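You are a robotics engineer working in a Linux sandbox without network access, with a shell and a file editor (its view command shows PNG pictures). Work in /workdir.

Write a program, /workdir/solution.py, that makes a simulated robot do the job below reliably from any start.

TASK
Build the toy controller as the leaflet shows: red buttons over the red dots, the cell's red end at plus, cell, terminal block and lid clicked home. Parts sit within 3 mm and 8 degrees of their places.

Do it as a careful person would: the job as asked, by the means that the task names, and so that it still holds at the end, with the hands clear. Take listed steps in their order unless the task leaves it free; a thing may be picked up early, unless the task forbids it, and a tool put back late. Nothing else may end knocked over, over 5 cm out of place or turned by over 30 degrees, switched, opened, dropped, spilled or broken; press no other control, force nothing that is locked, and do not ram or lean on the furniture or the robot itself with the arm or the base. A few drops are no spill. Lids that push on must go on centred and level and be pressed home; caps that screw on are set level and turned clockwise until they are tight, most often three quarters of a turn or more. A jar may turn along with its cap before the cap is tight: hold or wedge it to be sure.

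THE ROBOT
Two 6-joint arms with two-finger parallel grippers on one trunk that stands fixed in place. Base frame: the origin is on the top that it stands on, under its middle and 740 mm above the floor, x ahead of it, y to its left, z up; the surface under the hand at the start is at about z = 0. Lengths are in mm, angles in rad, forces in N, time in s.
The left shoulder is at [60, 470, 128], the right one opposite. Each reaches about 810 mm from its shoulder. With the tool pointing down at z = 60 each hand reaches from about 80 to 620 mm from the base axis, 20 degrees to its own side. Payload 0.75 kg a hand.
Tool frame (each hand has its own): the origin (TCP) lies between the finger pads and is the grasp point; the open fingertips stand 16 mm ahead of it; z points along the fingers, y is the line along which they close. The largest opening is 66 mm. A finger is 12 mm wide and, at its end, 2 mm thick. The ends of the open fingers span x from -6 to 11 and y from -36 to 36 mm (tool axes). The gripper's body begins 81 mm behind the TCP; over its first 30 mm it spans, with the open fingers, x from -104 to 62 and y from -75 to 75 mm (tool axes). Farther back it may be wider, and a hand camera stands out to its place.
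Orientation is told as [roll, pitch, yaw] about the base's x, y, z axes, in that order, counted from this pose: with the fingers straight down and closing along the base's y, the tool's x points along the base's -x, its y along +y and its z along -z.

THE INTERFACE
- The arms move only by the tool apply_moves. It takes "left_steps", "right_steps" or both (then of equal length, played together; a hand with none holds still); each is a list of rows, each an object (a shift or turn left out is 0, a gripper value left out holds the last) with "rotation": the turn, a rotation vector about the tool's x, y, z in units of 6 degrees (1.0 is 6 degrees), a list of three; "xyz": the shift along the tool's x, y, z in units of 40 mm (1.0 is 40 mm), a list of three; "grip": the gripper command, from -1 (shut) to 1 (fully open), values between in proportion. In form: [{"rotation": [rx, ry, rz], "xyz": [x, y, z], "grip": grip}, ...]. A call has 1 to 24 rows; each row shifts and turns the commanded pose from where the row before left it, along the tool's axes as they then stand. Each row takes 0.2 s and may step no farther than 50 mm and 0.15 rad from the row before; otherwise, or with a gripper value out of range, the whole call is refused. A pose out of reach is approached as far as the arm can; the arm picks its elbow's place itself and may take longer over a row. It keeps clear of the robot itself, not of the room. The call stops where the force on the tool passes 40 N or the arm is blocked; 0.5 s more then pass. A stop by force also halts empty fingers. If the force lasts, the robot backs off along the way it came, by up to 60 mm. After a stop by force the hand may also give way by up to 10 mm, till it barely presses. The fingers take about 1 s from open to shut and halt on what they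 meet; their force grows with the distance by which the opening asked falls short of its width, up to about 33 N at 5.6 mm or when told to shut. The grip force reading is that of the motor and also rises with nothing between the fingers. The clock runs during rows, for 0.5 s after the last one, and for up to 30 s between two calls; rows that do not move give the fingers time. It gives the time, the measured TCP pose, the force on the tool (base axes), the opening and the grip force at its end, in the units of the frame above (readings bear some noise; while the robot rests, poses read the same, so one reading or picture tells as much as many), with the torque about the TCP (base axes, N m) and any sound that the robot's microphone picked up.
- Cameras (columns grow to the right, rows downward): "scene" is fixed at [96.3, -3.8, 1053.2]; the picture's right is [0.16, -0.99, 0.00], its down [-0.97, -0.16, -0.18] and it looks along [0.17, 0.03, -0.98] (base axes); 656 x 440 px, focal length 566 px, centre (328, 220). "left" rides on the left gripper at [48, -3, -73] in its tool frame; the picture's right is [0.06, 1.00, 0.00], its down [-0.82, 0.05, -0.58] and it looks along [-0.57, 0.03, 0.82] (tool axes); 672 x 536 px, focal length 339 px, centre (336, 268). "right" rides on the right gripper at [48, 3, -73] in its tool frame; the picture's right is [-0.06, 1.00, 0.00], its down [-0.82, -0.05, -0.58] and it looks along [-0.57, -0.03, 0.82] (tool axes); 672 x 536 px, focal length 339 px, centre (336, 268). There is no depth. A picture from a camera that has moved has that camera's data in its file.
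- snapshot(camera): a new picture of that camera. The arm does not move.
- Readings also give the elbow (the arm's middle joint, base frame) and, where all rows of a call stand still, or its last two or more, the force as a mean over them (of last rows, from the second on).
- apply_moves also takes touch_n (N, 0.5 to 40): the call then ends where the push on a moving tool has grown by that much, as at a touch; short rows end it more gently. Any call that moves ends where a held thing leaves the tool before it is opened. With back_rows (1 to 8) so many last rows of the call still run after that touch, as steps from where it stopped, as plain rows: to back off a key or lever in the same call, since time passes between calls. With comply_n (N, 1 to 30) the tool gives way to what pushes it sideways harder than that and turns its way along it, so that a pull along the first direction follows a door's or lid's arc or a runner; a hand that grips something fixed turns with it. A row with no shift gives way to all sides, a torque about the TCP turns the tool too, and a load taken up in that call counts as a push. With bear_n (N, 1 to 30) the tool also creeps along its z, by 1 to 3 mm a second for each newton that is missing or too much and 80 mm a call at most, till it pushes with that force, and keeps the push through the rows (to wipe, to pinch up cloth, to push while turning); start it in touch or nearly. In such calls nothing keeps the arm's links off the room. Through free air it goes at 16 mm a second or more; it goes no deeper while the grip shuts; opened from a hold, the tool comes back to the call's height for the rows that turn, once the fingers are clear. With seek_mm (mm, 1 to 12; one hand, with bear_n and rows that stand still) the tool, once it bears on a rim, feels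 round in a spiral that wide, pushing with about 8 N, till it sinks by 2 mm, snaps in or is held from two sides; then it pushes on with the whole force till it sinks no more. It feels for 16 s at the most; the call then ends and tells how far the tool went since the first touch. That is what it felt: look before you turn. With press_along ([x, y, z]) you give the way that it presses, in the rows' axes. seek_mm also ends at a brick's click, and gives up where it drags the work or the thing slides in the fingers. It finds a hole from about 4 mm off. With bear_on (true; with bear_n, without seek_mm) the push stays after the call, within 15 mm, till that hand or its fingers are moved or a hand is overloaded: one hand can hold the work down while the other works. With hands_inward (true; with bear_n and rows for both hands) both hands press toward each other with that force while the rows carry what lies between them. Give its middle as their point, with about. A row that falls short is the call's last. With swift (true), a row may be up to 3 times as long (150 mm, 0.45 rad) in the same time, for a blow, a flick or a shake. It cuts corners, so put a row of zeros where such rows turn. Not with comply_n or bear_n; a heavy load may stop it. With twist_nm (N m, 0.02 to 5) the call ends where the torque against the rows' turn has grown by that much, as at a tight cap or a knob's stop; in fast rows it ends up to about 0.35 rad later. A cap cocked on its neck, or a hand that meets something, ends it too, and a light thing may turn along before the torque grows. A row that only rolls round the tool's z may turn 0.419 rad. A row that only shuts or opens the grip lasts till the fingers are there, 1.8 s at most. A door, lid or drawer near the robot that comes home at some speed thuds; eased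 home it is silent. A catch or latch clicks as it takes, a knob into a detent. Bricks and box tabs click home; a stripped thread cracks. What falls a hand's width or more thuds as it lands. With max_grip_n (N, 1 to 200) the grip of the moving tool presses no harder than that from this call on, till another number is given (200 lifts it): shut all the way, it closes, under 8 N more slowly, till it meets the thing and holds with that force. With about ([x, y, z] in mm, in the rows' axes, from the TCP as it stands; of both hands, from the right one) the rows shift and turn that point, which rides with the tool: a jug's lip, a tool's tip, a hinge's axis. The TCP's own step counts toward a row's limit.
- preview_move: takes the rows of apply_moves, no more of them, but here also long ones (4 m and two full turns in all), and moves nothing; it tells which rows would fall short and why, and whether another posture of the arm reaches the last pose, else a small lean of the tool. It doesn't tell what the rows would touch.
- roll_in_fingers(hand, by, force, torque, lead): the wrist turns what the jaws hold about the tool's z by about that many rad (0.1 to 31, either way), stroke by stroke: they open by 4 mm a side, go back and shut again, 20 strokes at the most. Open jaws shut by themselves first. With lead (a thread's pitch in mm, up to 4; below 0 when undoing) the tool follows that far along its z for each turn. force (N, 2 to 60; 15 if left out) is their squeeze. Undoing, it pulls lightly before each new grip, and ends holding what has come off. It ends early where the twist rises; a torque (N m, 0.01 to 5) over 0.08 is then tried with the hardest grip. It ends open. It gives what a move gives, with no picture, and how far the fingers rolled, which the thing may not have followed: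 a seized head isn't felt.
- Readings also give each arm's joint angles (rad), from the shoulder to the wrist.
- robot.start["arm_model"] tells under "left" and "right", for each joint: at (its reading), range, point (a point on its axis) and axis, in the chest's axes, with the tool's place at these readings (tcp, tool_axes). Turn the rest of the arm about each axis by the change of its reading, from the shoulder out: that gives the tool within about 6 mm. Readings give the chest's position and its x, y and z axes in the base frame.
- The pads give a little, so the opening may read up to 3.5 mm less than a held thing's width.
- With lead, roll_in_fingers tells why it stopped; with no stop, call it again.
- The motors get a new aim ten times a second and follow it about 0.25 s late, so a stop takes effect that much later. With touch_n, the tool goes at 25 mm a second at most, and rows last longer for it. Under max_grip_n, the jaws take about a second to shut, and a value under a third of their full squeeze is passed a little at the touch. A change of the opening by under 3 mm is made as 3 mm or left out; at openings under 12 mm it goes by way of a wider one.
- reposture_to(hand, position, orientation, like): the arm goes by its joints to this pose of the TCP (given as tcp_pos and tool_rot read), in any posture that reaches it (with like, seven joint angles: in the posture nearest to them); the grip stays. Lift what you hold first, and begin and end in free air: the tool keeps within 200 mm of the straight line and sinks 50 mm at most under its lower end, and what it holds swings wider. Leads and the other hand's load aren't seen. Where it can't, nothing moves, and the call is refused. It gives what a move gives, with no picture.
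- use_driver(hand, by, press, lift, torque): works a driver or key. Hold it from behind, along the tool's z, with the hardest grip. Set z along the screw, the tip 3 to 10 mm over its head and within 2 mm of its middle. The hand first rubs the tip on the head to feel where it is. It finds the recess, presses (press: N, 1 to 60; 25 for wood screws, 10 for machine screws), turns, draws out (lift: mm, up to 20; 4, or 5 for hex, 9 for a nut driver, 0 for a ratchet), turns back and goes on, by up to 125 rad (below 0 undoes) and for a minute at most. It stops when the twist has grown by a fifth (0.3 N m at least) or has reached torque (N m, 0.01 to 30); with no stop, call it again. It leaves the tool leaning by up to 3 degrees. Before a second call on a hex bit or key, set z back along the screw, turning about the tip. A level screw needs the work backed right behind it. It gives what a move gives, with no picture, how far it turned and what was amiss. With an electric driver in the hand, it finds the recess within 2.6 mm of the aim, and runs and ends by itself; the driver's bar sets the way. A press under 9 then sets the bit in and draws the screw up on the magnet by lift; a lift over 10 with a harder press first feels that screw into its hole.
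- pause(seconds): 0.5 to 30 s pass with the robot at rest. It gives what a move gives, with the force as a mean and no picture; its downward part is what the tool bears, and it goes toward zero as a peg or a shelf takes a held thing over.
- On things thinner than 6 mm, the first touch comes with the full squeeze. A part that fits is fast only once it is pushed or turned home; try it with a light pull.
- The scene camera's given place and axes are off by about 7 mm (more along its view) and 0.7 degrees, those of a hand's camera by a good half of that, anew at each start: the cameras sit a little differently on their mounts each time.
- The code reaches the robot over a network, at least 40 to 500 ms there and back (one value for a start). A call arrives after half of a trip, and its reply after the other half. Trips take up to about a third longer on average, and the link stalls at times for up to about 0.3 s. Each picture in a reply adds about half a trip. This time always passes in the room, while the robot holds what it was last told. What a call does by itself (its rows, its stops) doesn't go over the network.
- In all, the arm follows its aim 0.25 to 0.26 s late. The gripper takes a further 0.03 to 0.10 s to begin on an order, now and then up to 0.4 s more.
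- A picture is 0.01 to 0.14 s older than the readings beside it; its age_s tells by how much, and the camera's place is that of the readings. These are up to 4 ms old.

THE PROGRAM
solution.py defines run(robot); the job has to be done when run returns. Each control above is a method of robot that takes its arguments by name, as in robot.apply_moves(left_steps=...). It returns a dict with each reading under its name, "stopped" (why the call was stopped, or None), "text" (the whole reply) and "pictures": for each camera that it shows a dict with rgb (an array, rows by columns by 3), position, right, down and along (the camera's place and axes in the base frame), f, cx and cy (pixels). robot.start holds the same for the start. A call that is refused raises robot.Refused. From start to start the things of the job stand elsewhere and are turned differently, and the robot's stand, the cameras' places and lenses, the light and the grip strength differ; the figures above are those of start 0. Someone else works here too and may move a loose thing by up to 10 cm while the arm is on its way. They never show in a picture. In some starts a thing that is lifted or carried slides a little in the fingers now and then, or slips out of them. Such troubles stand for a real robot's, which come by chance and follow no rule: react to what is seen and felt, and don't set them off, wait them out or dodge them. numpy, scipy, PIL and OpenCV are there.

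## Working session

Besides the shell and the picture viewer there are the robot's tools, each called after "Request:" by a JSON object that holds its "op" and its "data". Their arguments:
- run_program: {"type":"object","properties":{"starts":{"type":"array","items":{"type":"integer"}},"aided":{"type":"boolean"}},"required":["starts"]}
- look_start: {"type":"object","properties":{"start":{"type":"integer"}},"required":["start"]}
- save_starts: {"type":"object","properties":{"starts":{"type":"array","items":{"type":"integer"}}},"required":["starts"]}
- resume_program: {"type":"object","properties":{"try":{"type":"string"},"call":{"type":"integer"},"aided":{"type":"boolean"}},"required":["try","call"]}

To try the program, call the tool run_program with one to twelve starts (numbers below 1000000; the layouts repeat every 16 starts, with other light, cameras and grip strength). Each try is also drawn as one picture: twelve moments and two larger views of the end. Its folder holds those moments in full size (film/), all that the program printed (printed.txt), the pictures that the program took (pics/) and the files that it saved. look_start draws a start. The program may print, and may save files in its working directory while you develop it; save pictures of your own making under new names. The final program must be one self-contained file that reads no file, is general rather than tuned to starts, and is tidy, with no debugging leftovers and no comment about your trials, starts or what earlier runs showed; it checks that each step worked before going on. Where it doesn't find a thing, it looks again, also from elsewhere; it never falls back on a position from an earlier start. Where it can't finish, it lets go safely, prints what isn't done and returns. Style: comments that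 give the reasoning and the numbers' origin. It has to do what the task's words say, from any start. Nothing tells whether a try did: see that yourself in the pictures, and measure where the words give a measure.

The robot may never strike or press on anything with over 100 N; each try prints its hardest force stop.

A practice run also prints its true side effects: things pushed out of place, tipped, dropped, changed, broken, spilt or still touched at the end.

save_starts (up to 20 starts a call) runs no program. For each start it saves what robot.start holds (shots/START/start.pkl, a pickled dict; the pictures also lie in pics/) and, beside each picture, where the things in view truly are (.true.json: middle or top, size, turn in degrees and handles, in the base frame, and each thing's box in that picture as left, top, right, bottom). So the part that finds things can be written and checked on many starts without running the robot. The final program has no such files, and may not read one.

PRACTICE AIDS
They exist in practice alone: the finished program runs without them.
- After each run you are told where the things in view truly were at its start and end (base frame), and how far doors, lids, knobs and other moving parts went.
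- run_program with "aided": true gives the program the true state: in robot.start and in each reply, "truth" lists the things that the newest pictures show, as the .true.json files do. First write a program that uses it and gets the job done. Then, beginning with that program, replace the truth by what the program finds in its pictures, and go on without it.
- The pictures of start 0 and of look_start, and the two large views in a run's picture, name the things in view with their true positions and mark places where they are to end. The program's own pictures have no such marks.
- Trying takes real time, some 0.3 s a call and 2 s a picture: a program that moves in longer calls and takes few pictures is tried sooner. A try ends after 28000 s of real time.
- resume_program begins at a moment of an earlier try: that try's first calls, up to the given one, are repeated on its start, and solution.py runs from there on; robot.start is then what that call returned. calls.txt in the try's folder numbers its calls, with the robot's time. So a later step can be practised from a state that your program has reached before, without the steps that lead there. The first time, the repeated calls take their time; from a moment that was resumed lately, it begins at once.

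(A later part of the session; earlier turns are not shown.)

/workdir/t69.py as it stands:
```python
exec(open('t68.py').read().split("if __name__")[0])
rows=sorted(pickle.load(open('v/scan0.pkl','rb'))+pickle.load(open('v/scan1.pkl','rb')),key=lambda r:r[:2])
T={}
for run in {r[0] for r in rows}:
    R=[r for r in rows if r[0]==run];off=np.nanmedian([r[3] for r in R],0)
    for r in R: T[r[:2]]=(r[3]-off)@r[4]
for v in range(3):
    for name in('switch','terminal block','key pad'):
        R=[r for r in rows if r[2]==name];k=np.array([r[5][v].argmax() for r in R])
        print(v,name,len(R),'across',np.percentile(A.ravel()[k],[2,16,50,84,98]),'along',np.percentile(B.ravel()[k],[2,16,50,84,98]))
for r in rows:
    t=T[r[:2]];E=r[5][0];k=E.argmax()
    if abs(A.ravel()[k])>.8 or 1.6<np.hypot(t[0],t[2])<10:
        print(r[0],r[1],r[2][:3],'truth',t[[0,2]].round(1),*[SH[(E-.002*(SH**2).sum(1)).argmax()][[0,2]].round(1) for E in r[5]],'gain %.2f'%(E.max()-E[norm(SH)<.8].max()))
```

```bash
cd /workdir && export OMP_NUM_THREADS=1 OPENBLAS_NUM_THREADS=1; sed -i '1s/.*/exec(open("t68.py").read().split("\\nif __name__")[0])/' t69.py; python3 t69.py
```

```text
0 switch 268 across [-0.25 -0.25  0.    0.25  1.  ] along [-1.5 -0.5  0.5  2.   3.5]
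0 terminal block 52 across [-0.49 -0.25  0.    0.    0.74] along [-0.99  0.    0.25  1.5   2.5 ]
0 key pad 207 across [-0.47  0.    0.    0.25  0.75] along [-1.5   0.    1.    1.5   2.44]
1 switch 268 across [-0.25 -0.25  0.    0.25  1.  ] along [-1.5  0.   0.5  2.   3.5]
1 terminal block 52 across [-0.5  -0.25  0.    0.    0.5 ] along [-0.5   0.    0.5   1.5   3.48]
1 key pad 207 across [-0.25  0.    0.    0.25  0.75] along [-2.44  0.    1.    2.    3.  ]
2 switch 268 across [-0.42 -0.25  0.    0.25  1.16] along [-1.5 -0.5  0.5  2.   3.5]
2 terminal block 52 across [-0.25 -0.25  0.    0.    0.74] along [-0.5  0.5  0.5  1.5  2.5]
2 key pad 207 across [-0.25  0.    0.    0.25  0.75] along [-1.5  0.   0.5  1.   2.5]
020_start11 93 swi truth [-1.2  1.4] [-1.6  2.6] [-1.6  2.6] [-0.4  0.9] gain 0.03
020_start11 140 swi truth [1.6 1.9] [1.8 2. ] [1.8 2. ] [1.8 2. ] gain 0.15
020_start11 145 swi truth [0.2 2.9] [-0.4  3.1] [-0.4  3.1] [-0.4  3.1] gain 0.14
020_start11 146 swi truth [-0.2  2.5] [-0.2  2.7] [-0.4  3.1] [-0.4  3.1] gain 0.14
020_start12 67 swi truth [-0.4  2.2] [0.  2.2] [0.  2.2] [0.  2.2] gain 0.08
020_start12 68 swi truth [0.4 1.9] [0.  2.2] [0.  2.2] [0.  2.2] gain 0.07
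020_start12 81 swi truth [0.8 0.8] [0.4 1.3] [0.4 1.3] [0.4 1.3] gain 0.04
020_start12 82 swi truth [0.2 0.8] [0.4 1.3] [0.4 1.3] [0.4 1.3] gain 0.05
020_start12 116 swi truth [0.7 1.5] [0.4 1.3] [0.2 1.8] [0.2 1.8] gain 0.04
020_start12 117 swi truth [0.4 1.7] [0.4 1.3] [-0.2  1. ] [0.2 1.8] gain 0.01
020_start12 123 swi truth [0.  2.7] [0.  1.7] [-0.7  2.5] [-0.2  2.1] gain 0.06
020_start12 199 key truth [ 1.4 -1. ] [0.4 0.2] [ 0.9 -0.7] [0.4 0.2] gain 0.00
020_start12 200 key truth [ 1.6 -1.2] [0.  0.6] [0.  0.6] [-0.2  1. ] gain 0.00
020_start13 141 swi truth [-0.1  2.3] [-0.4  3.1] [-0.4  3.1] [-0.4  3.1] gain 0.12
020_start13 142 swi truth [0.5 2.4] [-0.2  2.7] [-0.2  2.7] [-0.4  3.1] gain 0.13
020_start7 57 swi truth [-0.2  1.7] [-0.2  2.1] [-0.2  2.1] [-0.4  2.6] gain 0.08
020_start7 58 swi truth [-0.1  2. ] [0.  1.7] [0.  1.7] [-0.2  2.1] gain 0.07
020_start7 93 swi truth [-0.6  2. ] [0.  0.6] [-0.4  0.9] [-1.1  2.8] gain 0.01
020_start7 94 swi truth [-0.6  2.1] [0.  0.6] [-0.7  1.3] [0.2 0.7] gain 0.00
020_start7 101 swi truth [-0.5  1.8] [-0.2  1. ] [-0.2  1. ] [-0.2  1. ] gain 0.01
020_start7 102 swi truth [-0.9  2.3] [-0.2  1. ] [-0.2  1. ] [-0.4  1.5] gain 0.01
020_start7 110 swi truth [0.5 1.5] [0.4 0.2] [0.2 0.7] [ 0.9 -0.7] gain 0.00
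020_start7 135 key truth [2.2 0.2] [1.3 0.7] [1.3 0.7] [1.3 0.7] gain 0.28
020_start7 136 key truth [ 1.6 -0.1] [1.6 0.2] [ 1.8 -0.2] [1.6 0.2] gain 0.18
021_start0 91 swi truth [0.3 2.7] [-0.4  3.1] [-0.4  3.1] [-0.7  3.6] gain 0.18
021_start0 92 swi truth [-0.3  2.3] [-0.4  3.1] [-0.4  3.1] [-0.7  3.6] gain 0.20
021_start1 230 key truth [2.1 0.2] [1.1 1.7] [1.1 1.7] [1.3 1.2] gain 0.22
021_start1 231 key truth [ 2.  -0.2] [1.6 0.2] [1.6 0.2] [1.3 1.2] gain 0.23
021_start11 86 swi truth [0.2 2.7] [-0.2  2.7] [-0.2  2.7] [0.  2.8] gain 0.14
021_start11 87 swi truth [-0.2  3.4] [-0.2  2.7] [-0.2  2.7] [-0.4  3.7] gain 0.10
021_start14 80 swi truth [ 0.8 -1.6] [-0.4  0.9] [ 0.4 -0.9] [-0.2  0.4] gain 0.00
021_start14 102 swi truth [-0.6  2.4] [-0.4  2. ] [-0.4  2. ] [-0.2  1.6] gain 0.06
021_start14 182 swi truth [0.3 2.5] [-0.7  3.6] [-0.7  3.6] [-0.7  3.6] gain 0.13
021_start14 183 swi truth [-0.1  2.7] [0.  2.2] [0.  2.2] [-0.2  2.7] gain 0.10
021_start14 245 key truth [0.  1.7] [-0.4  1.5] [-0.4  1.5] [-0.4  1.5] gain 0.03
021_start14 259 key truth [ 0.6 -2. ] [ 0.2 -0.4] [0. 0.] [ 0.4 -0.9] gain 0.00
021_start14 260 key truth [ 0.2 -2.5] [ 0.4 -0.9] [ 0.9 -1.8] [ 0.7 -1.3] gain 0.01
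021_start15 34 ter truth [nan nan] [0.4 2.5] [0.4 2.5] [0.4 2.5] gain 0.12
021_start15 91 swi truth [-2.1  2.5] [0. 0.] [-3.1  3.5] [-0.2  0.4] gain 0.00
021_start15 96 swi truth [0.2 2.2] [-0.4  2. ] [-0.7  2.5] [-0.7  2.5] gain 0.06
021_start15 103 swi truth [-0.7  2.5] [-0.7  2.5] [-0.7  2.5] [-0.7  2.5] gain 0.07
021_start15 104 swi truth [-0.8  3. ] [-0.7  2.5] [-0.7  2.5] [-0.7  2.5] gain 0.08
021_start3 92 swi truth [1.1 0.6] [1.6 0.2] [1.1 1.7] [1.3 0.7] gain 0.20
021_start3 93 swi truth [0.5 1.1] [ 2.9 -0.8] [ 3.1 -1.2] [ 3.1 -1.2] gain 0.18
021_start4 130 swi truth [1.2 1.7] [0.2 3.5] [0.9 2.1] [0.2 3.5] gain 0.39
```

```bash
cd /workdir && wc -l src/* && cat src/a_geometry*
```

```text
   131 src/a_geometry.py
   172 src/b_shapes.py
   314 src/c_render.py
   130 src/d_calibration.py
   378 src/e_scene.py
   196 src/f_arm.py
   192 src/g_plan.py
   565 src/h_job.py
  2078 total
"""Builds the toy controller: cell, terminal block, eight switches, lid, eight key pads.

Everything is reckoned in the frame of the mat: origin on the table under the middle of the
controller's housing, X to the robot's right, Y away from it, Z up; mm and rad.
"""
import contextlib
import copy
import functools
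import itertools

import cv2
import numpy as np
from scipy.spatial import ConvexHull
from scipy.spatial.transform import Rotation


# ----------------------------------------------------------------------------- poses

def rot(vector):
    return Rotation.from_rotvec(vector).as_matrix()


def rotvec(matrix):
    return Rotation.from_matrix(matrix).as_rotvec()


def rx(a):
    c, s = np.cos(a), np.sin(a)
    return np.array([[1, 0, 0], [0, c, -s], [0, s, c]])


def ry(a):
    c, s = np.cos(a), np.sin(a)
    return np.array([[c, 0, s], [0, 1, 0], [-s, 0, c]])


def rz(a):
    c, s = np.cos(a), np.sin(a)
    return np.array([[c, -s, 0], [s, c, 0], [0, 0, 1]])


def pose(place=(0, 0, 0), axes=np.eye(3)):
    result = np.eye(4)
    result[:3, :3], result[:3, 3] = axes, place
    return result


def inverse(T):
    return pose(-T[:3, :3].T @ T[:3, 3], T[:3, :3].T)


def apply(T, points):
    return np.asarray(points) @ T[:3, :3].T + T[:3, 3]


def shifted(T, by):
    return pose(T[:3, 3] + by, T[:3, :3])


def nudged(T, step):
    """T moved by step[:3] and turned about its own origin by step[3:], in the outer axes."""
    return pose(T[:3, 3] + step[:3], rot(step[3:]) @ T[:3, :3])


def difference(a, b):
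    """The step that nudges b onto a."""
    return np.r_[a[:3, 3] - b[:3, 3], rotvec(a[:3, :3] @ b[:3, :3].T)]


def norm(vector, axis=-1):
    return np.linalg.norm(vector, axis=axis)


def unit(vector):
    return vector / norm(vector)[..., None]


UP = np.array([0, 0, 1.0])
DEG = np.pi / 180


# ----------------------------------------------------------------------------- the arms' build

# Shoulders, link lengths and joint ranges are those of robot.start["arm_model"]. The left arm
# counts its three roll joints the other way round; here both are counted like the right one.
SHOULDER = {"left": np.array([60, 470, 128.0]), "right": np.array([60, -470, 128.0])}
JOINT_SIGN = {"left": np.array([-1, 1, 1, -1, 1, -1]), "right": np.ones(6)}
UPPER_ARM, FOREARM, HAND = np.array([59.55, 0, 300]), 300.0, 199.8
# The elbow is straight at 0.2 rad and the wrist at 0; both are kept bent. The waist stops short of
# the camera post between the shoulders.
JOINT_LOW = np.array([-1.5, -1.75, 0.42, -3.0, 0.15, -3.0])
JOINT_HIGH = np.array([1.5, 1.17, 3.05, 3.0, 2.14, 3.0])
FINGERS_DOWN = np.diag([-1.0, 1, -1])


def chain(side, q):
    """The tool's pose in the robot's frame, with each joint's axis and a point on it."""
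    shoulder, waist = SHOULDER[side], rz(q[0])
    upper = waist @ ry(q[1])
    elbow, fore = shoulder + upper @ UPPER_ARM, upper @ ry(q[2])
    wrist, rolled = elbow + FOREARM * fore[:, 2], fore @ rz(q[3])
    tool = rolled @ ry(q[4]) @ rz(q[5])
    axes = np.array([UP, waist[:, 1], waist[:, 1], fore[:, 2], rolled[:, 1], tool[:, 2]])
    return pose(wrist + HAND * tool[:, 2], tool), axes, np.array([shoulder] * 2 + [elbow] + [wrist] * 3)


def solve_joints(side, T):
    """Elbow-up joint angles for tool poses (..., 4, 4) in the robot's frame; NaN out of reach."""
    x, y, z = np.moveaxis(T[..., :3, 3] - HAND * T[..., :3, 2] - SHOULDER[side], -1, 0)
    waist, out = np.arctan2(y, x), np.hypot(x, y)
    upper, crank = norm(UPPER_ARM), np.arctan2(UPPER_ARM[0], UPPER_ARM[2])
    cosine = (out ** 2 + z ** 2 - upper ** 2 - FOREARM ** 2) / (2 * upper * FOREARM)
    bend = np.arccos(np.where(abs(cosine) <= 1, cosine, np.nan))
    lift = np.arctan2(out, z) - np.arctan2(FOREARM * np.sin(bend), upper + FOREARM * np.cos(bend))
    cw, sw, ce, se = np.cos(waist), np.sin(waist), np.cos(lift + bend), np.sin(lift + bend)
    fore = np.stack([np.stack([cw * ce, sw * ce, -se], -1), np.stack([-sw, cw, 0 * cw], -1),
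                     np.stack([cw * se, sw * se, ce], -1)], -2)
    M = fore @ T[..., :3, :3]
    return np.stack([waist, lift - crank, bend + crank, np.arctan2(M[..., 1, 2], M[..., 0, 2]),
                     np.arccos(np.clip(M[..., 2, 2], -1, 1)), np.arctan2(M[..., 2, 1], -M[..., 2, 0])], -1)


def joint_loads(side, q):
    """Rough torque of the arm's own weight on each joint (N m), for links of 0.8, 0.7 and 0.9 kg."""
    tool, axes, at = chain(side, q)
    loads = np.zeros(6)
    for middle, mass, n in (((at[1] + at[2]) / 2, 0.8, 2), ((at[2] + at[3]) / 2, 0.7, 3),
                            (at[3] + 90 * tool[:3, 2], 0.9, 6)):
        lever = (middle - at[:n]) / 1000
        loads[:n] += 9.81 * mass * (axes[:n, 1] * lever[:, 0] - axes[:n, 0] * lever[:, 1])
    return loads
```

```bash
cd /workdir && cat src/h_job.py | sed -n 1,420p
```

```text
# ----------------------------------------------------------------------------- the job

def nearest_way(kind, where, to):
    """Of the poses that look the same as `where`, the one most like `to`."""
    if kind is CELL:
        local = where[:3, :3].T @ to[:3, 2]
        return where @ pose(axes=rx(np.arctan2(-local[1], local[2])))
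    ways = [where] + [where @ pose(axes=rz(np.pi))] * (kind in (LID, PAD))
    return min(ways, key=lambda way: norm(difference(way, to)[3:]))


FINGERTIPS = pose([TIP_MIDDLE, 0, TIP])
SWITCH_TOP = Model(block("black", span(13.9), span(4.85), (5, 7.9)) + block("red", span(2.45, 7), span(2.2), (7, 10.5)))
BUTTON = np.array([7, 0, 10.5])
PRESSES = 3         # a part that hasn't clicked by then is taken out again, unless it is seen to be home
FIXED = 1e-4        # the doubt of what a fit must leave alone
# Five newtons more down and three round and round: enough to slide down a lead-in against the
# joints' friction, and well short of the nine that drag the mat.
WIGGLE = [[0, 0, -2], [0, 0, -5]] + [rz(k * 45 * DEG) @ [3, 0, -5] for k in range(16)] + [[0, 0, -5]] * 2
# Newtons toward the contact and down: the cell's end finds its contact, then slides down along it.
CELL_PUSHES = (1.5, 0), (3, 0), (3, 0), (3, 0.5), (3, 2), (3, 3.5), (2, 4.5), (1.5, 4.5)


class Hold:
    """A part in the fingers: the plan that it was taken for, and its pose in the tool's frame."""

    def __init__(self, plan, in_hand):
        self.part, self.grasp, self.width, self.in_hand = plan.part, plan.grasp, plan.width, in_hand

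    @property
    def pinch(self):
        """The middle of the fingers' hold, in the part's frame."""
        return apply(inverse(self.in_hand), [TIP_MIDDLE, 0, TIP - 3])


class Descent:
    """A way down to a pose that ends more exactly with each try.

    Friction makes small corrections erratic. So each try backs off and comes down with every
    joint going the same way as before; the arm then errs alike, and the error can be trimmed off.
    Joints that the way down hardly turns are swung into line at the top, clear of all neighbours.
    """

    def __init__(self, arm, tool, way_up=UP):
        self.arm, self.aimed, self.trim, self.share = arm, None, np.zeros(6), 0.8
        self.back = arm.joints(shifted(tool, 16 * way_up)) - arm.joints(tool)
        self.swing = np.copysign(np.maximum(0.008 - abs(self.back), 0), self.back)

    def next_try(self, tool):
        goals = []
        if self.aimed is not None:
            self.trim, self.share = self.trim + self.share * (self.aimed - self.arm.q), 0.5
            goals = [self.arm.q + share * self.back for share in (0.6, 1)]
        self.aimed = self.arm.joints(tool)
        return (goals + [self.aimed + self.trim + self.back + share * self.swing for share in (1, 1, 0.4, 0)]
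                + [self.aimed + self.trim + share * self.back for share in (0.7, 0.4, 0.2, 0.06, 0)])


class Job:
    def __init__(self, robot):
        self.link, self.scene = Link(robot), Scene()
        self.arms = [Arm(self.link, side) for side in SHOULDER]
        self.working = None
        self.lid = LID_SEAT

    # ------------------------------------------------------------------------- getting about

    def parking(self, arm):
        """Out of the other arm's way, high over its own end of the table."""
        s = np.sign(SHOULDER[arm.side][1])
        return solve_joints(arm.side, pose([300, 400 * s, 150], rz(-0.28 * s) @ FINGERS_DOWN))

    def park(self):
        if self.working:
            self.travel(self.working, self.working.calibration.tool(self.parking(self.working)))
            self.working = None

    def move(self, arm, goals, opening=None, **options):
        why = arm.follow(goals, opening, **options)
        if arm.held and arm.opening < arm.held.width / 3:
            raise Trouble(f"the {arm.held.part.kind.name} has left the fingers")
        if why:
            raise Trouble(f"the {arm.side} arm stopped: {why}")

    def slide(self, arm, goal, mm=8, opening=None):
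        self.move(arm, arm.straight(arm.tool, goal, mm), opening)

    def lower(self, arm, goal, mm, free=True):
        """The last bit of a way down, in short rows."""
        self.move(arm, arm.straight(arm.tool, goal, mm), onward=True, free=free)

    def travel(self, arm, goal, opening=None):
        """Turns the joints evenly to the goal, lifting the hand wherever it would pass too low."""
        if self.working not in (None, arm):
            self.park()
        self.working = arm
        start, end = arm.q, arm.joints(goal)
        n = int(max(abs(end - start).max() / 0.12, norm((goal - arm.tool)[:3, 3]) / 38)) + 1
        path = np.array([arm.calibration.tool(start + (end - start) * k / n) for k in range(n + 1)])
        room = Room(self.scene.heights(), 8)
        clear = room.clearance(path, max(arm.opening, opening or 0), 0)
        if arm.held:
            clear = np.minimum(clear, room.over(path, apply(arm.held.in_hand, arm.held.part.kind.edges), room.for_fingers))
        # A short hop needs no more room than it has at its ends.
        lifts = np.clip((20 if n > 2 else min(20, clear[0], clear[-1])) - clear, 0, 150)
        lifts = np.max([np.r_[lifts[1:], 0], lifts, np.r_[0, lifts[:-1]]], 0)
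        lifts = (lifts - 12 * abs(np.arange(n + 1) - np.arange(n + 1)[:, None])).max(1)
        poses = [raised(T, lift) for T, lift in zip(path[:-1], lifts)][int(lifts[0] < 2):]
        poses += [raised(goal, lift) for lift in np.arange(lifts[-1], 2, -12)]
        goals = [np.clip(q, JOINT_LOW - 0.1, JOINT_HIGH + 0.03) for q in map(arm.calibration.joints, poses) if np.isfinite(q).all()]
        # The last row is short, so that the soft arm doesn't swing past its goal.
        self.move(arm, goals + [end + 0.2 * (([start] + goals)[-1] - end), end], opening)

    # ------------------------------------------------------------------------- looking

    def viewpoint(self, arm, point, distance, sight):
        """A tool pose from which the camera sees the point, clear of the fingers, and its cost."""
        room, options = Room(self.scene.heights(), 8), []
        axes = np.array([rz(k * 15 * DEG) @ ry(pitch * DEG) @ FINGERS_DOWN for k in range(24) for pitch in range(-45, 46, 15)])
        for share, row in itertools.product((1, 0.8, 1.2), (140, 60, 210)):
            line = axes @ arm.calibration.eye[:3, :3] @ unit(rays([(CENTRE[0], row)])[0])
            tools = np.tile(np.eye(4), (len(axes), 1, 1))
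            tools[:, :3, :3], tools[:, :3, 3] = axes, point - share * distance * line - axes @ arm.calibration.eye[:3, 3]
            turning = np.nan_to_num(abs(arm.calibration.rough_joints(tools) - arm.q).max(1))
            cost = strain(arm, tools) + 0.4 * turning + 2 * abs(share - 1) + abs(row - 140) / 200
            cost += (4 if distance > 200 else 20) * (1 - line @ sight)
            cost[room.clearance(tools, WIDE_OPEN, 0) < 25] = np.inf
            options.append((cost.min(), tools[cost.argmin()]))
        return min(options, key=lambda option: option[0])

    def look_at(self, arms, point, distance, sight=-UP, focus=None):
        options = [(*self.viewpoint(arm, np.array(point, float), distance, sight), arm) for arm in arms]
        cost, tool, arm = min(options, key=lambda option: option[0] + (option[2] is not self.working))
        if np.isfinite(cost):
            self.travel(arm, tool, WIDE_OPEN)
            view = arm.look()
            if view.doubt < 4:
                self.scene.update(view, focus)
                return view
        return None

    def get_bearings(self, arm):
        """Looks at the housing from all round till the arm knows where it stands."""
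        s = -np.sign(SHOULDER[arm.side][1])
        for k in range(12):
            with contextlib.suppress(*MISHAPS):
                self.look_at([arm], [s * (20 + 50 * (k % 2)), 20 * (k % 3) - 10 * (k // 3), 15], 250 - 12 * (k // 2))
            if len(arm.calibration.sightings) >= 2:
                self.scene.base = arm.calibration.base
                return
        raise Trouble(f"the {arm.side} hand's camera doesn't find the housing")

    def survey(self, arm, round_=0, till=None):
        """Looks over this arm's half of the table; each round does so from other places."""
        s = -np.sign(SHOULDER[arm.side][1])
        shift = rz(2.4 * round_) @ [40.0 * min(round_, 1), 0, 0]
        for x, y in ((150, -80), (320, -70), (330, 60), (180, 50), (310, 180), (170, 190), (20, 170), (20, -70)):
            if not (till and self.scene.loose(till)):
                with contextlib.suppress(*MISHAPS):     # one look less does no harm
                    self.look_at([arm], np.array([s * x, y, 15]) + shift, 250 - 20 * (round_ % 3), rot(shift / 150) @ -UP)

    def search(self, kind, round_):
        """Looks for a part of this kind: first round where one went missing, then everywhere."""
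        spots = [spot for missed, spot in self.scene.missed if missed is kind][-2:]
        self.scene.missed = [entry for entry in self.scene.missed if entry[0] is not kind]
        for spot, k in itertools.product(spots[::-1], range(4)):
            if not self.scene.loose(kind):
                self.look_at(self.arms, spot * [1, 1, 0] + rz(2.1 * k) @ [60 * (k > 0), 0, 15], 230)
        for arm in self.arms[::-1 if kind is PAD else 1]:
            self.survey(arm, round_, kind)

    # ------------------------------------------------------------------------- taking and putting

    def choose(self, places):
        kind = places[0].kind
        rooms = {part: Room(self.scene.heights(part)) for part in self.scene.loose(kind)}
        plans = [plan_carry(part, places, self.arms, room, False) for part, room in rooms.items()]
        for plan in plans:
            plan.cost += 2 * max(0, 0.8 - plan.part.merit) + 0.3 * (plan.arm is not self.working)
        if min(plan.cost for plan in plans) > 2.8:
            def handiness(part):
                taking = grasp_costs(kind, [part.where], self.arms, rooms[part], 0.3)[0] + part.grudge(self.arms)
                return taking.min() + 2 * (part.where[2, 2] < 0.7) + 2 * max(0, 0.8 - part.merit) - 2 * part.on_its_way
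            for part in sorted(rooms, key=handiness):
                plans.append(plan_carry(part, places, self.arms, rooms[part], True))
                if np.isfinite(plans[-1].cost):
                    break
        return min(plans, key=lambda plan: plan.cost)

    def approach(self, plan):
        """Hovers over the part and looks. Gives the tool's pose for the grasp, or None if the part isn't as thought."""
        arm, old = plan.arm, plan.part
        old.failures.append((arm, old.where @ plan.tool))       # struck out once the part has been set down well
        self.travel(arm, raised(old.where @ plan.tool, HOVER), plan.width + 2 * GAP + 8)
        self.scene.update(arm.look(), old)
        for part in self.scene.loose(old.kind):
            where = nearest_way(old.kind, part.where, old.where)
            change = difference(where, old.where)
            if part is not old and norm(change[:3]) < 9 and norm(change[3:]) < 12 * DEG:
                part.where, plan.part = where, part
                tool = where @ plan.tool
                if Room(self.scene.heights(part)).clearance(tool[None], plan.width, plan.gap)[0] > -1.5:
                    return tool
        return None

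    def take(self, plan, tool):
        arm, part = plan.arm, plan.part
        # The fingers come in along the faces that they are to hold.
        way_in = UP - tool[:3, 1] * tool[2, 1]
        over = shifted(tool, 12 * way_in)
        descent = Descent(arm, over, way_in)
        for k in range(4):
            self.move(arm, descent.next_try(over), None if k else plan.width + 2 * plan.gap, free=False)
            miss = (arm.tool @ FINGERTIPS - over @ FINGERTIPS)[:3, 3]
            note("over", k, miss)
            if norm(miss * [1, 1, 0.5]) < 1.0 + 0.15 * k:
                break
        self.lower(arm, tool, 3.1)
        miss = (arm.tool @ FINGERTIPS - tool @ FINGERTIPS)[:3, 3]
        note("take", part.kind.name, miss)
        if 1.2 < miss[2] < 4:
            self.lower(arm, raised(arm.tool, -miss[2]), 1)
        elif miss[2] >= 4:
            raise Trouble(f"the fingers don't get down beside the {part.kind.name}")
        arm.grip(0)
        note("opening", arm.opening, plan.width, arm.reply[f"{arm.side}_grasp_force"])
        where = self.see_grasped(plan, tool) if plan.width - 4.5 < arm.opening < plan.width + 2 else None
        if where is None:
            arm.grip(max(arm.opening, plan.width) + 2 * plan.gap)
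            raise Trouble(f"the fingers don't hold the {part.kind.name} as they should")
        self.scene.parts.remove(part)
        arm.held = Hold(plan, inverse(arm.tool) @ where)
        self.slide(arm, shifted(arm.tool, 24 * way_in), 8)

    def see_grasped(self, plan, tool):
        """The pose of a part that has just been gripped, or None if it doesn't look as it should.

        The jaws have centred the part and squared it to their faces, and it still rests on the
        ground. That leaves its shift along the faces, which a single picture tells well.
        """
        arm, part, view = plan.arm, plan.part, plan.arm.look()
        y = arm.tool[:3, 1]
        where = nudged(part.where, np.r_[y * ((arm.tool @ inverse(plan.tool) - part.where)[:3, 3] @ y),
                                         np.cross(tool[:3, 1], y)])
        along = unit(np.cross(y, UP))
        doubt = [2, 1, FIXED, FIXED, FIXED, 0.03] if part.kind is LID else [2] + [FIXED] * 5
        found = fit(part.kind.model, where, [view], doubt, (4, 3, 2, 2, 1, 1, 0, 0), np.c_[along, np.cross(UP, along), UP])
        self.scene.weigh(view)
        note("at grasp", difference(inverse(arm.tool) @ found, inverse(plan.tool)) * [1, 1, 1, 57, 57, 57], (found - where)[:3, 3] @ along, merit_of(part.kind, found, view), misfit(part.kind.model, found, view))
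        return found if merit_of(part.kind, found, view) > 0.3 else None

    def see_held(self, arm, view):
        """The held part's pose. It is changed only if the picture shows that the part has slid or turned."""
        kind, expected = arm.held.part.kind, arm.tool @ arm.held.in_hand
        # The wide lid shows its whole pose in one picture and the long cell its tilt; a small part
        # shows only its place in the picture.
        doubt = {LID: [2, 0.5, 2, 0.02, 0.1, 0.05],
                 CELL: [FIXED, 0.3, 2, FIXED, 0.1, FIXED]}.get(kind, [FIXED, 0.3, 3, FIXED, FIXED, FIXED])
        where = fit_about(kind.model.faces, arm.held.pinch, expected, [view], doubt, (4, 3, 2, 2, 1, 1, 1, 0, 0), arm.tool[:3, :3])
        change = difference(inverse(arm.tool) @ where, arm.held.in_hand)
        note("held", change * [1, 1, 1, 57, 57, 57], misfit(kind.model, where, view), misfit(kind.model, expected, view))
        # A part that hangs free can only slide out of the fingers, not up into them.
        if kind is not LID and (change[2] < 1.2 and norm(change[3:]) < 3 * DEG
                                or misfit(kind.model, where, view) > misfit(kind.model, expected, view) - 0.06):
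            return expected
        arm.held.in_hand = inverse(arm.tool) @ where
        return where

    def let_go(self, arm, where, place=None):
        """Opens the fingers on a part that now lies at `where`, and lifts them clear."""
        part, width, arm.held = arm.held.part, arm.held.width, None
        part.where, part.place, part.views, part.inspections, part.presses = where, place, [], 0, 0
        self.scene.parts.append(part)
        arm.grip(width + 2 * GAP)
        self.slide(arm, raised(arm.tool, HOVER), 12)

    def put_down(self, arm, where):
        part = arm.held.part
        self.travel(arm, raised(where, 22) @ inverse(arm.held.in_hand))
        self.see_held(arm, arm.look())
        goal = where @ inverse(arm.held.in_hand)
        self.slide(arm, raised(goal, 7), 8)
        self.lower(arm, raised(goal, -0.5), 2.6, free=False)
        note("put down", (arm.tool @ arm.held.in_hand - where)[:3, 3])
        part.on_its_way = True
        self.let_go(arm, where)
        self.scene.update(arm.look(), part)

    def set_aside(self, arm):
        """Puts the held part on a free spot, or else back where it was taken."""
        part, room = arm.held.part, Room(self.scene.heights())
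        stops, extra = stops_for(part, room)
        costs = grasp_costs(part.kind, stops, [arm], room, 0.3)[:, 0, arm.held.grasp] + extra
        self.put_down(arm, stops[costs.argmin()] if np.isfinite(costs).any() else part.where)

    # ------------------------------------------------------------------------- fitting

    def seat_in_view(self, place, view, where):
        """Where the view shows the place's seat to be, going by the walls round it. Its part is at `where`."""
        on_lid = place.kind is PAD
        model, frame, seen = (LID.model, LID_SEAT, self.lid) if on_lid else (HOUSING, np.eye(4), np.eye(4))
        middle = place.seat[:3, 3] * [1, 1, 0] + UP * (0 if on_lid else POCKET_TOP)
        near = [face for face in model.faces if norm(face[0].mean(0) - middle) < 48 or place.kind is LID]
        hiding = [(part.kind.model, part.where) for part in self.scene.parts if part.place and (part.kind is PAD) == on_lid]
        found = fit_about(near, middle, seen, [view.without((place.kind.model, where), *hiding)],
                          [0.7, 0.7, FIXED, FIXED, FIXED, 0.002], (2, 1, 1, 0))
        note("fixture", difference(found @ pose(middle), seen @ pose(middle))[:2], view.doubt)
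        return nearest_way(place.kind, found @ inverse(frame) @ place.seat, where)

    def sight_held(self, arm, place, in_the_open=True):
        """Takes a picture and gives the poses of the held part and of its seat."""
        view = arm.look()
        where = self.see_held(arm, view) if in_the_open or place.kind in (LID, CELL) else arm.tool @ arm.held.in_hand
        return where, self.seat_in_view(place, view, where)

    def line_up(self, arm, place, over, lean=0.0):
        """Brings the part to `over` from its seat, leaning about its y. Gives how high it then is over the seat."""
        edges = place.kind.edges
        foot = edges[edges[:, 2] < edges[:, 2].min() + 0.3]
        _, seat = self.sight_held(arm, place)
        tool = shifted(seat @ pose(axes=ry(lean)), over) @ inverse(arm.held.in_hand)
        descent = Descent(arm, tool)
        for k in range(6):
            self.move(arm, descent.next_try(tool), free=False)
            where, seat = self.sight_held(arm, place)
            wanted = shifted(seat @ pose(axes=ry(lean)), over)
            gaps = apply(where, foot) - apply(wanted, foot)
            note("align", k, difference(where, wanted) * [1, 1, 1, 57, 57, 57], abs(gaps[:, :2]).max())
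            if abs(gaps[:, :2]).max() < 0.5 + 0.1 * k and np.ptp(gaps[:, 2]) < 1.5:
                break
            if gaps[:, 2].min() > 5 and k > 0:
                raise Trouble(f"something is in the way of the {place.kind.name}")
            tool = wanted @ inverse(arm.held.in_hand)
        return (where - seat)[2, 3]

    def set_in(self, arm, place):
        """Lowers the held part into its place, and gives the seat's pose.

        What is least sure is the part's shift along the fingers' faces, so later tries aim to either side.
        """
        clicks = self.link.clicks
        for aside in (0, 0, 1.2, -1.2):
            height = self.line_up(arm, place, aside * unit(np.cross(arm.tool[:3, 1], UP)) + (place.depth + 2.5) * UP)
            self.lower(arm, raised(arm.tool, place.short - height - 0.7 * (place.kind is not PAD)), 2, free=False)
            for wiggled in (False, True):
                where, seat = self.sight_held(arm, place, in_the_open=False)
                error = difference(where, seat)
                note("down", wiggled, error * [1, 1, 1, 57, 57, 57], arm.reply[f"{arm.side}_ft_force"], self.link.clicks - clicks)
                enough = max(place.short + 1.5, place.depth / 2 + 0.3 if wiggled else place.depth / 3)
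                if self.link.clicks > clicks or error[2] < enough and norm(error[3:]) < 5 * DEG:
                    return seat
                if not wiggled:
                    arm.bear(where[:3, 3], WIGGLE)
            self.slide(arm, raised(arm.tool, place.depth + 18 - error[2]), 6)
        raise Trouble(f"the {place.kind.name} doesn't go into its place")

    def set_in_cell(self, arm, place):
        """As set_in, for the cell. It has half a millimetre of play and wedges if an end lands on a contact.

        So it goes in as by hand: the held end first, pushed against its contact, which frees the other end.
        """
        end = np.sign(arm.held.pinch[0])
        for _ in range(3):
            height = self.line_up(arm, place, [-end, 0, place.depth + 2.5], end * 4 * DEG)
            self.lower(arm, raised(arm.tool, place.depth - 3.3 - height), 2, free=False)
            pinch = apply(arm.tool @ arm.held.in_hand, arm.held.pinch)
            arm.bear(pinch, [[end * along, 0, -down] for along, down in CELL_PUSHES])
            where, seat = self.sight_held(arm, place)
            error = difference(where, seat)
            note("down", end, error * [1, 1, 1, 57, 57, 57], (arm.tool @ FINGERTIPS)[:3, 3])
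            if error[2] < 7.5 and norm(error[3:]) < 7 * DEG:        # both ends are below the contacts' lead-ins
                self.lower(arm, raised(seat, place.short) @ inverse(where) @ arm.tool, 1.5, free=False)
                arm.bear(pinch, [-force * UP for force in (2, 4, 6, 6, 6)])
                return seat
            self.slide(arm, raised(arm.tool, place.depth + 18 - error[2]), 6)
        raise Trouble("the cell doesn't go into its holder")

    def push_home(self, arm, point, clicks):
        """Pushes down harder and harder till a click is heard. The parts take 8 to 15 N."""
        for force in (10, 16, 22, 28):
            if self.link.clicks == clicks:
                arm.bear(point, [-share * force * UP for share in (0.3, 0.6, 0.8, 1, 1, 1)])
                note("push", force, (arm.tool @ FINGERTIPS)[:3, 3], self.link.clicks - clicks)

    def insert(self, plan):
        arm, part, place = plan.arm, plan.part, plan.place
        high = max(place.depth + 18, WALL_TOP + 6 - place.seat[2, 3] - part.kind.edges[:, 2].min())
        self.travel(arm, raised(plan.goal, high - place.short) @ inverse(arm.held.in_hand))
        clicks, seat = self.link.clicks, raised(plan.goal, -place.short)
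        try:
            seat = self.set_in_cell(arm, place) if part.kind is CELL else self.set_in(arm, place)
            if place.clicks and not place.short:
                self.push_home(arm, seat[:3, 3], clicks)
        except Trouble:
            if self.link.clicks == clicks:      # what has clicked is never pulled at: the housing would come along
                raise
        part.clicked = self.link.clicks > clicks
        self.let_go(arm, seat, place)

    def press(self, part):
        """Presses on the part's top with the shut fingers till it clicks."""
        # A cell that lies aslant is pressed toward its high end; anywhere else would wedge it tighter.
        slant = part.where[2, 0] / DEG * (part.kind is CELL)
        top = apply(part.where, [np.sign(slant) * np.clip(3 * (abs(slant) - 2), 0, 17), 0, 0])
        top += UP * part.kind.model.points[:, 2].max()
        note("press", slant, top)
        # The tips' long side lies across the part, where it can't slip off a round back.
        tools = np.array([pose(top, rz(s * QUARTER) @ FINGERS_DOWN) @ inverse(FINGERTIPS) for s in (-1, 1)])
        costs = [strain(arm, tools) + 0.3 * (arm is not self.working) for arm in self.arms]
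        a, k = np.unravel_index(np.argmin(costs), (2, 2))
        arm, tool, clicks = self.arms[a], tools[k], self.link.clicks
        part.presses += 1
        self.travel(arm, raised(tool, 22), 0)
        arm.look()
        self.slide(arm, raised(tool, 10), 6)
        self.lower(arm, tool, 3, free=False)
        self.push_home(arm, top, clicks)
        part.clicked = self.link.clicks > clicks
```

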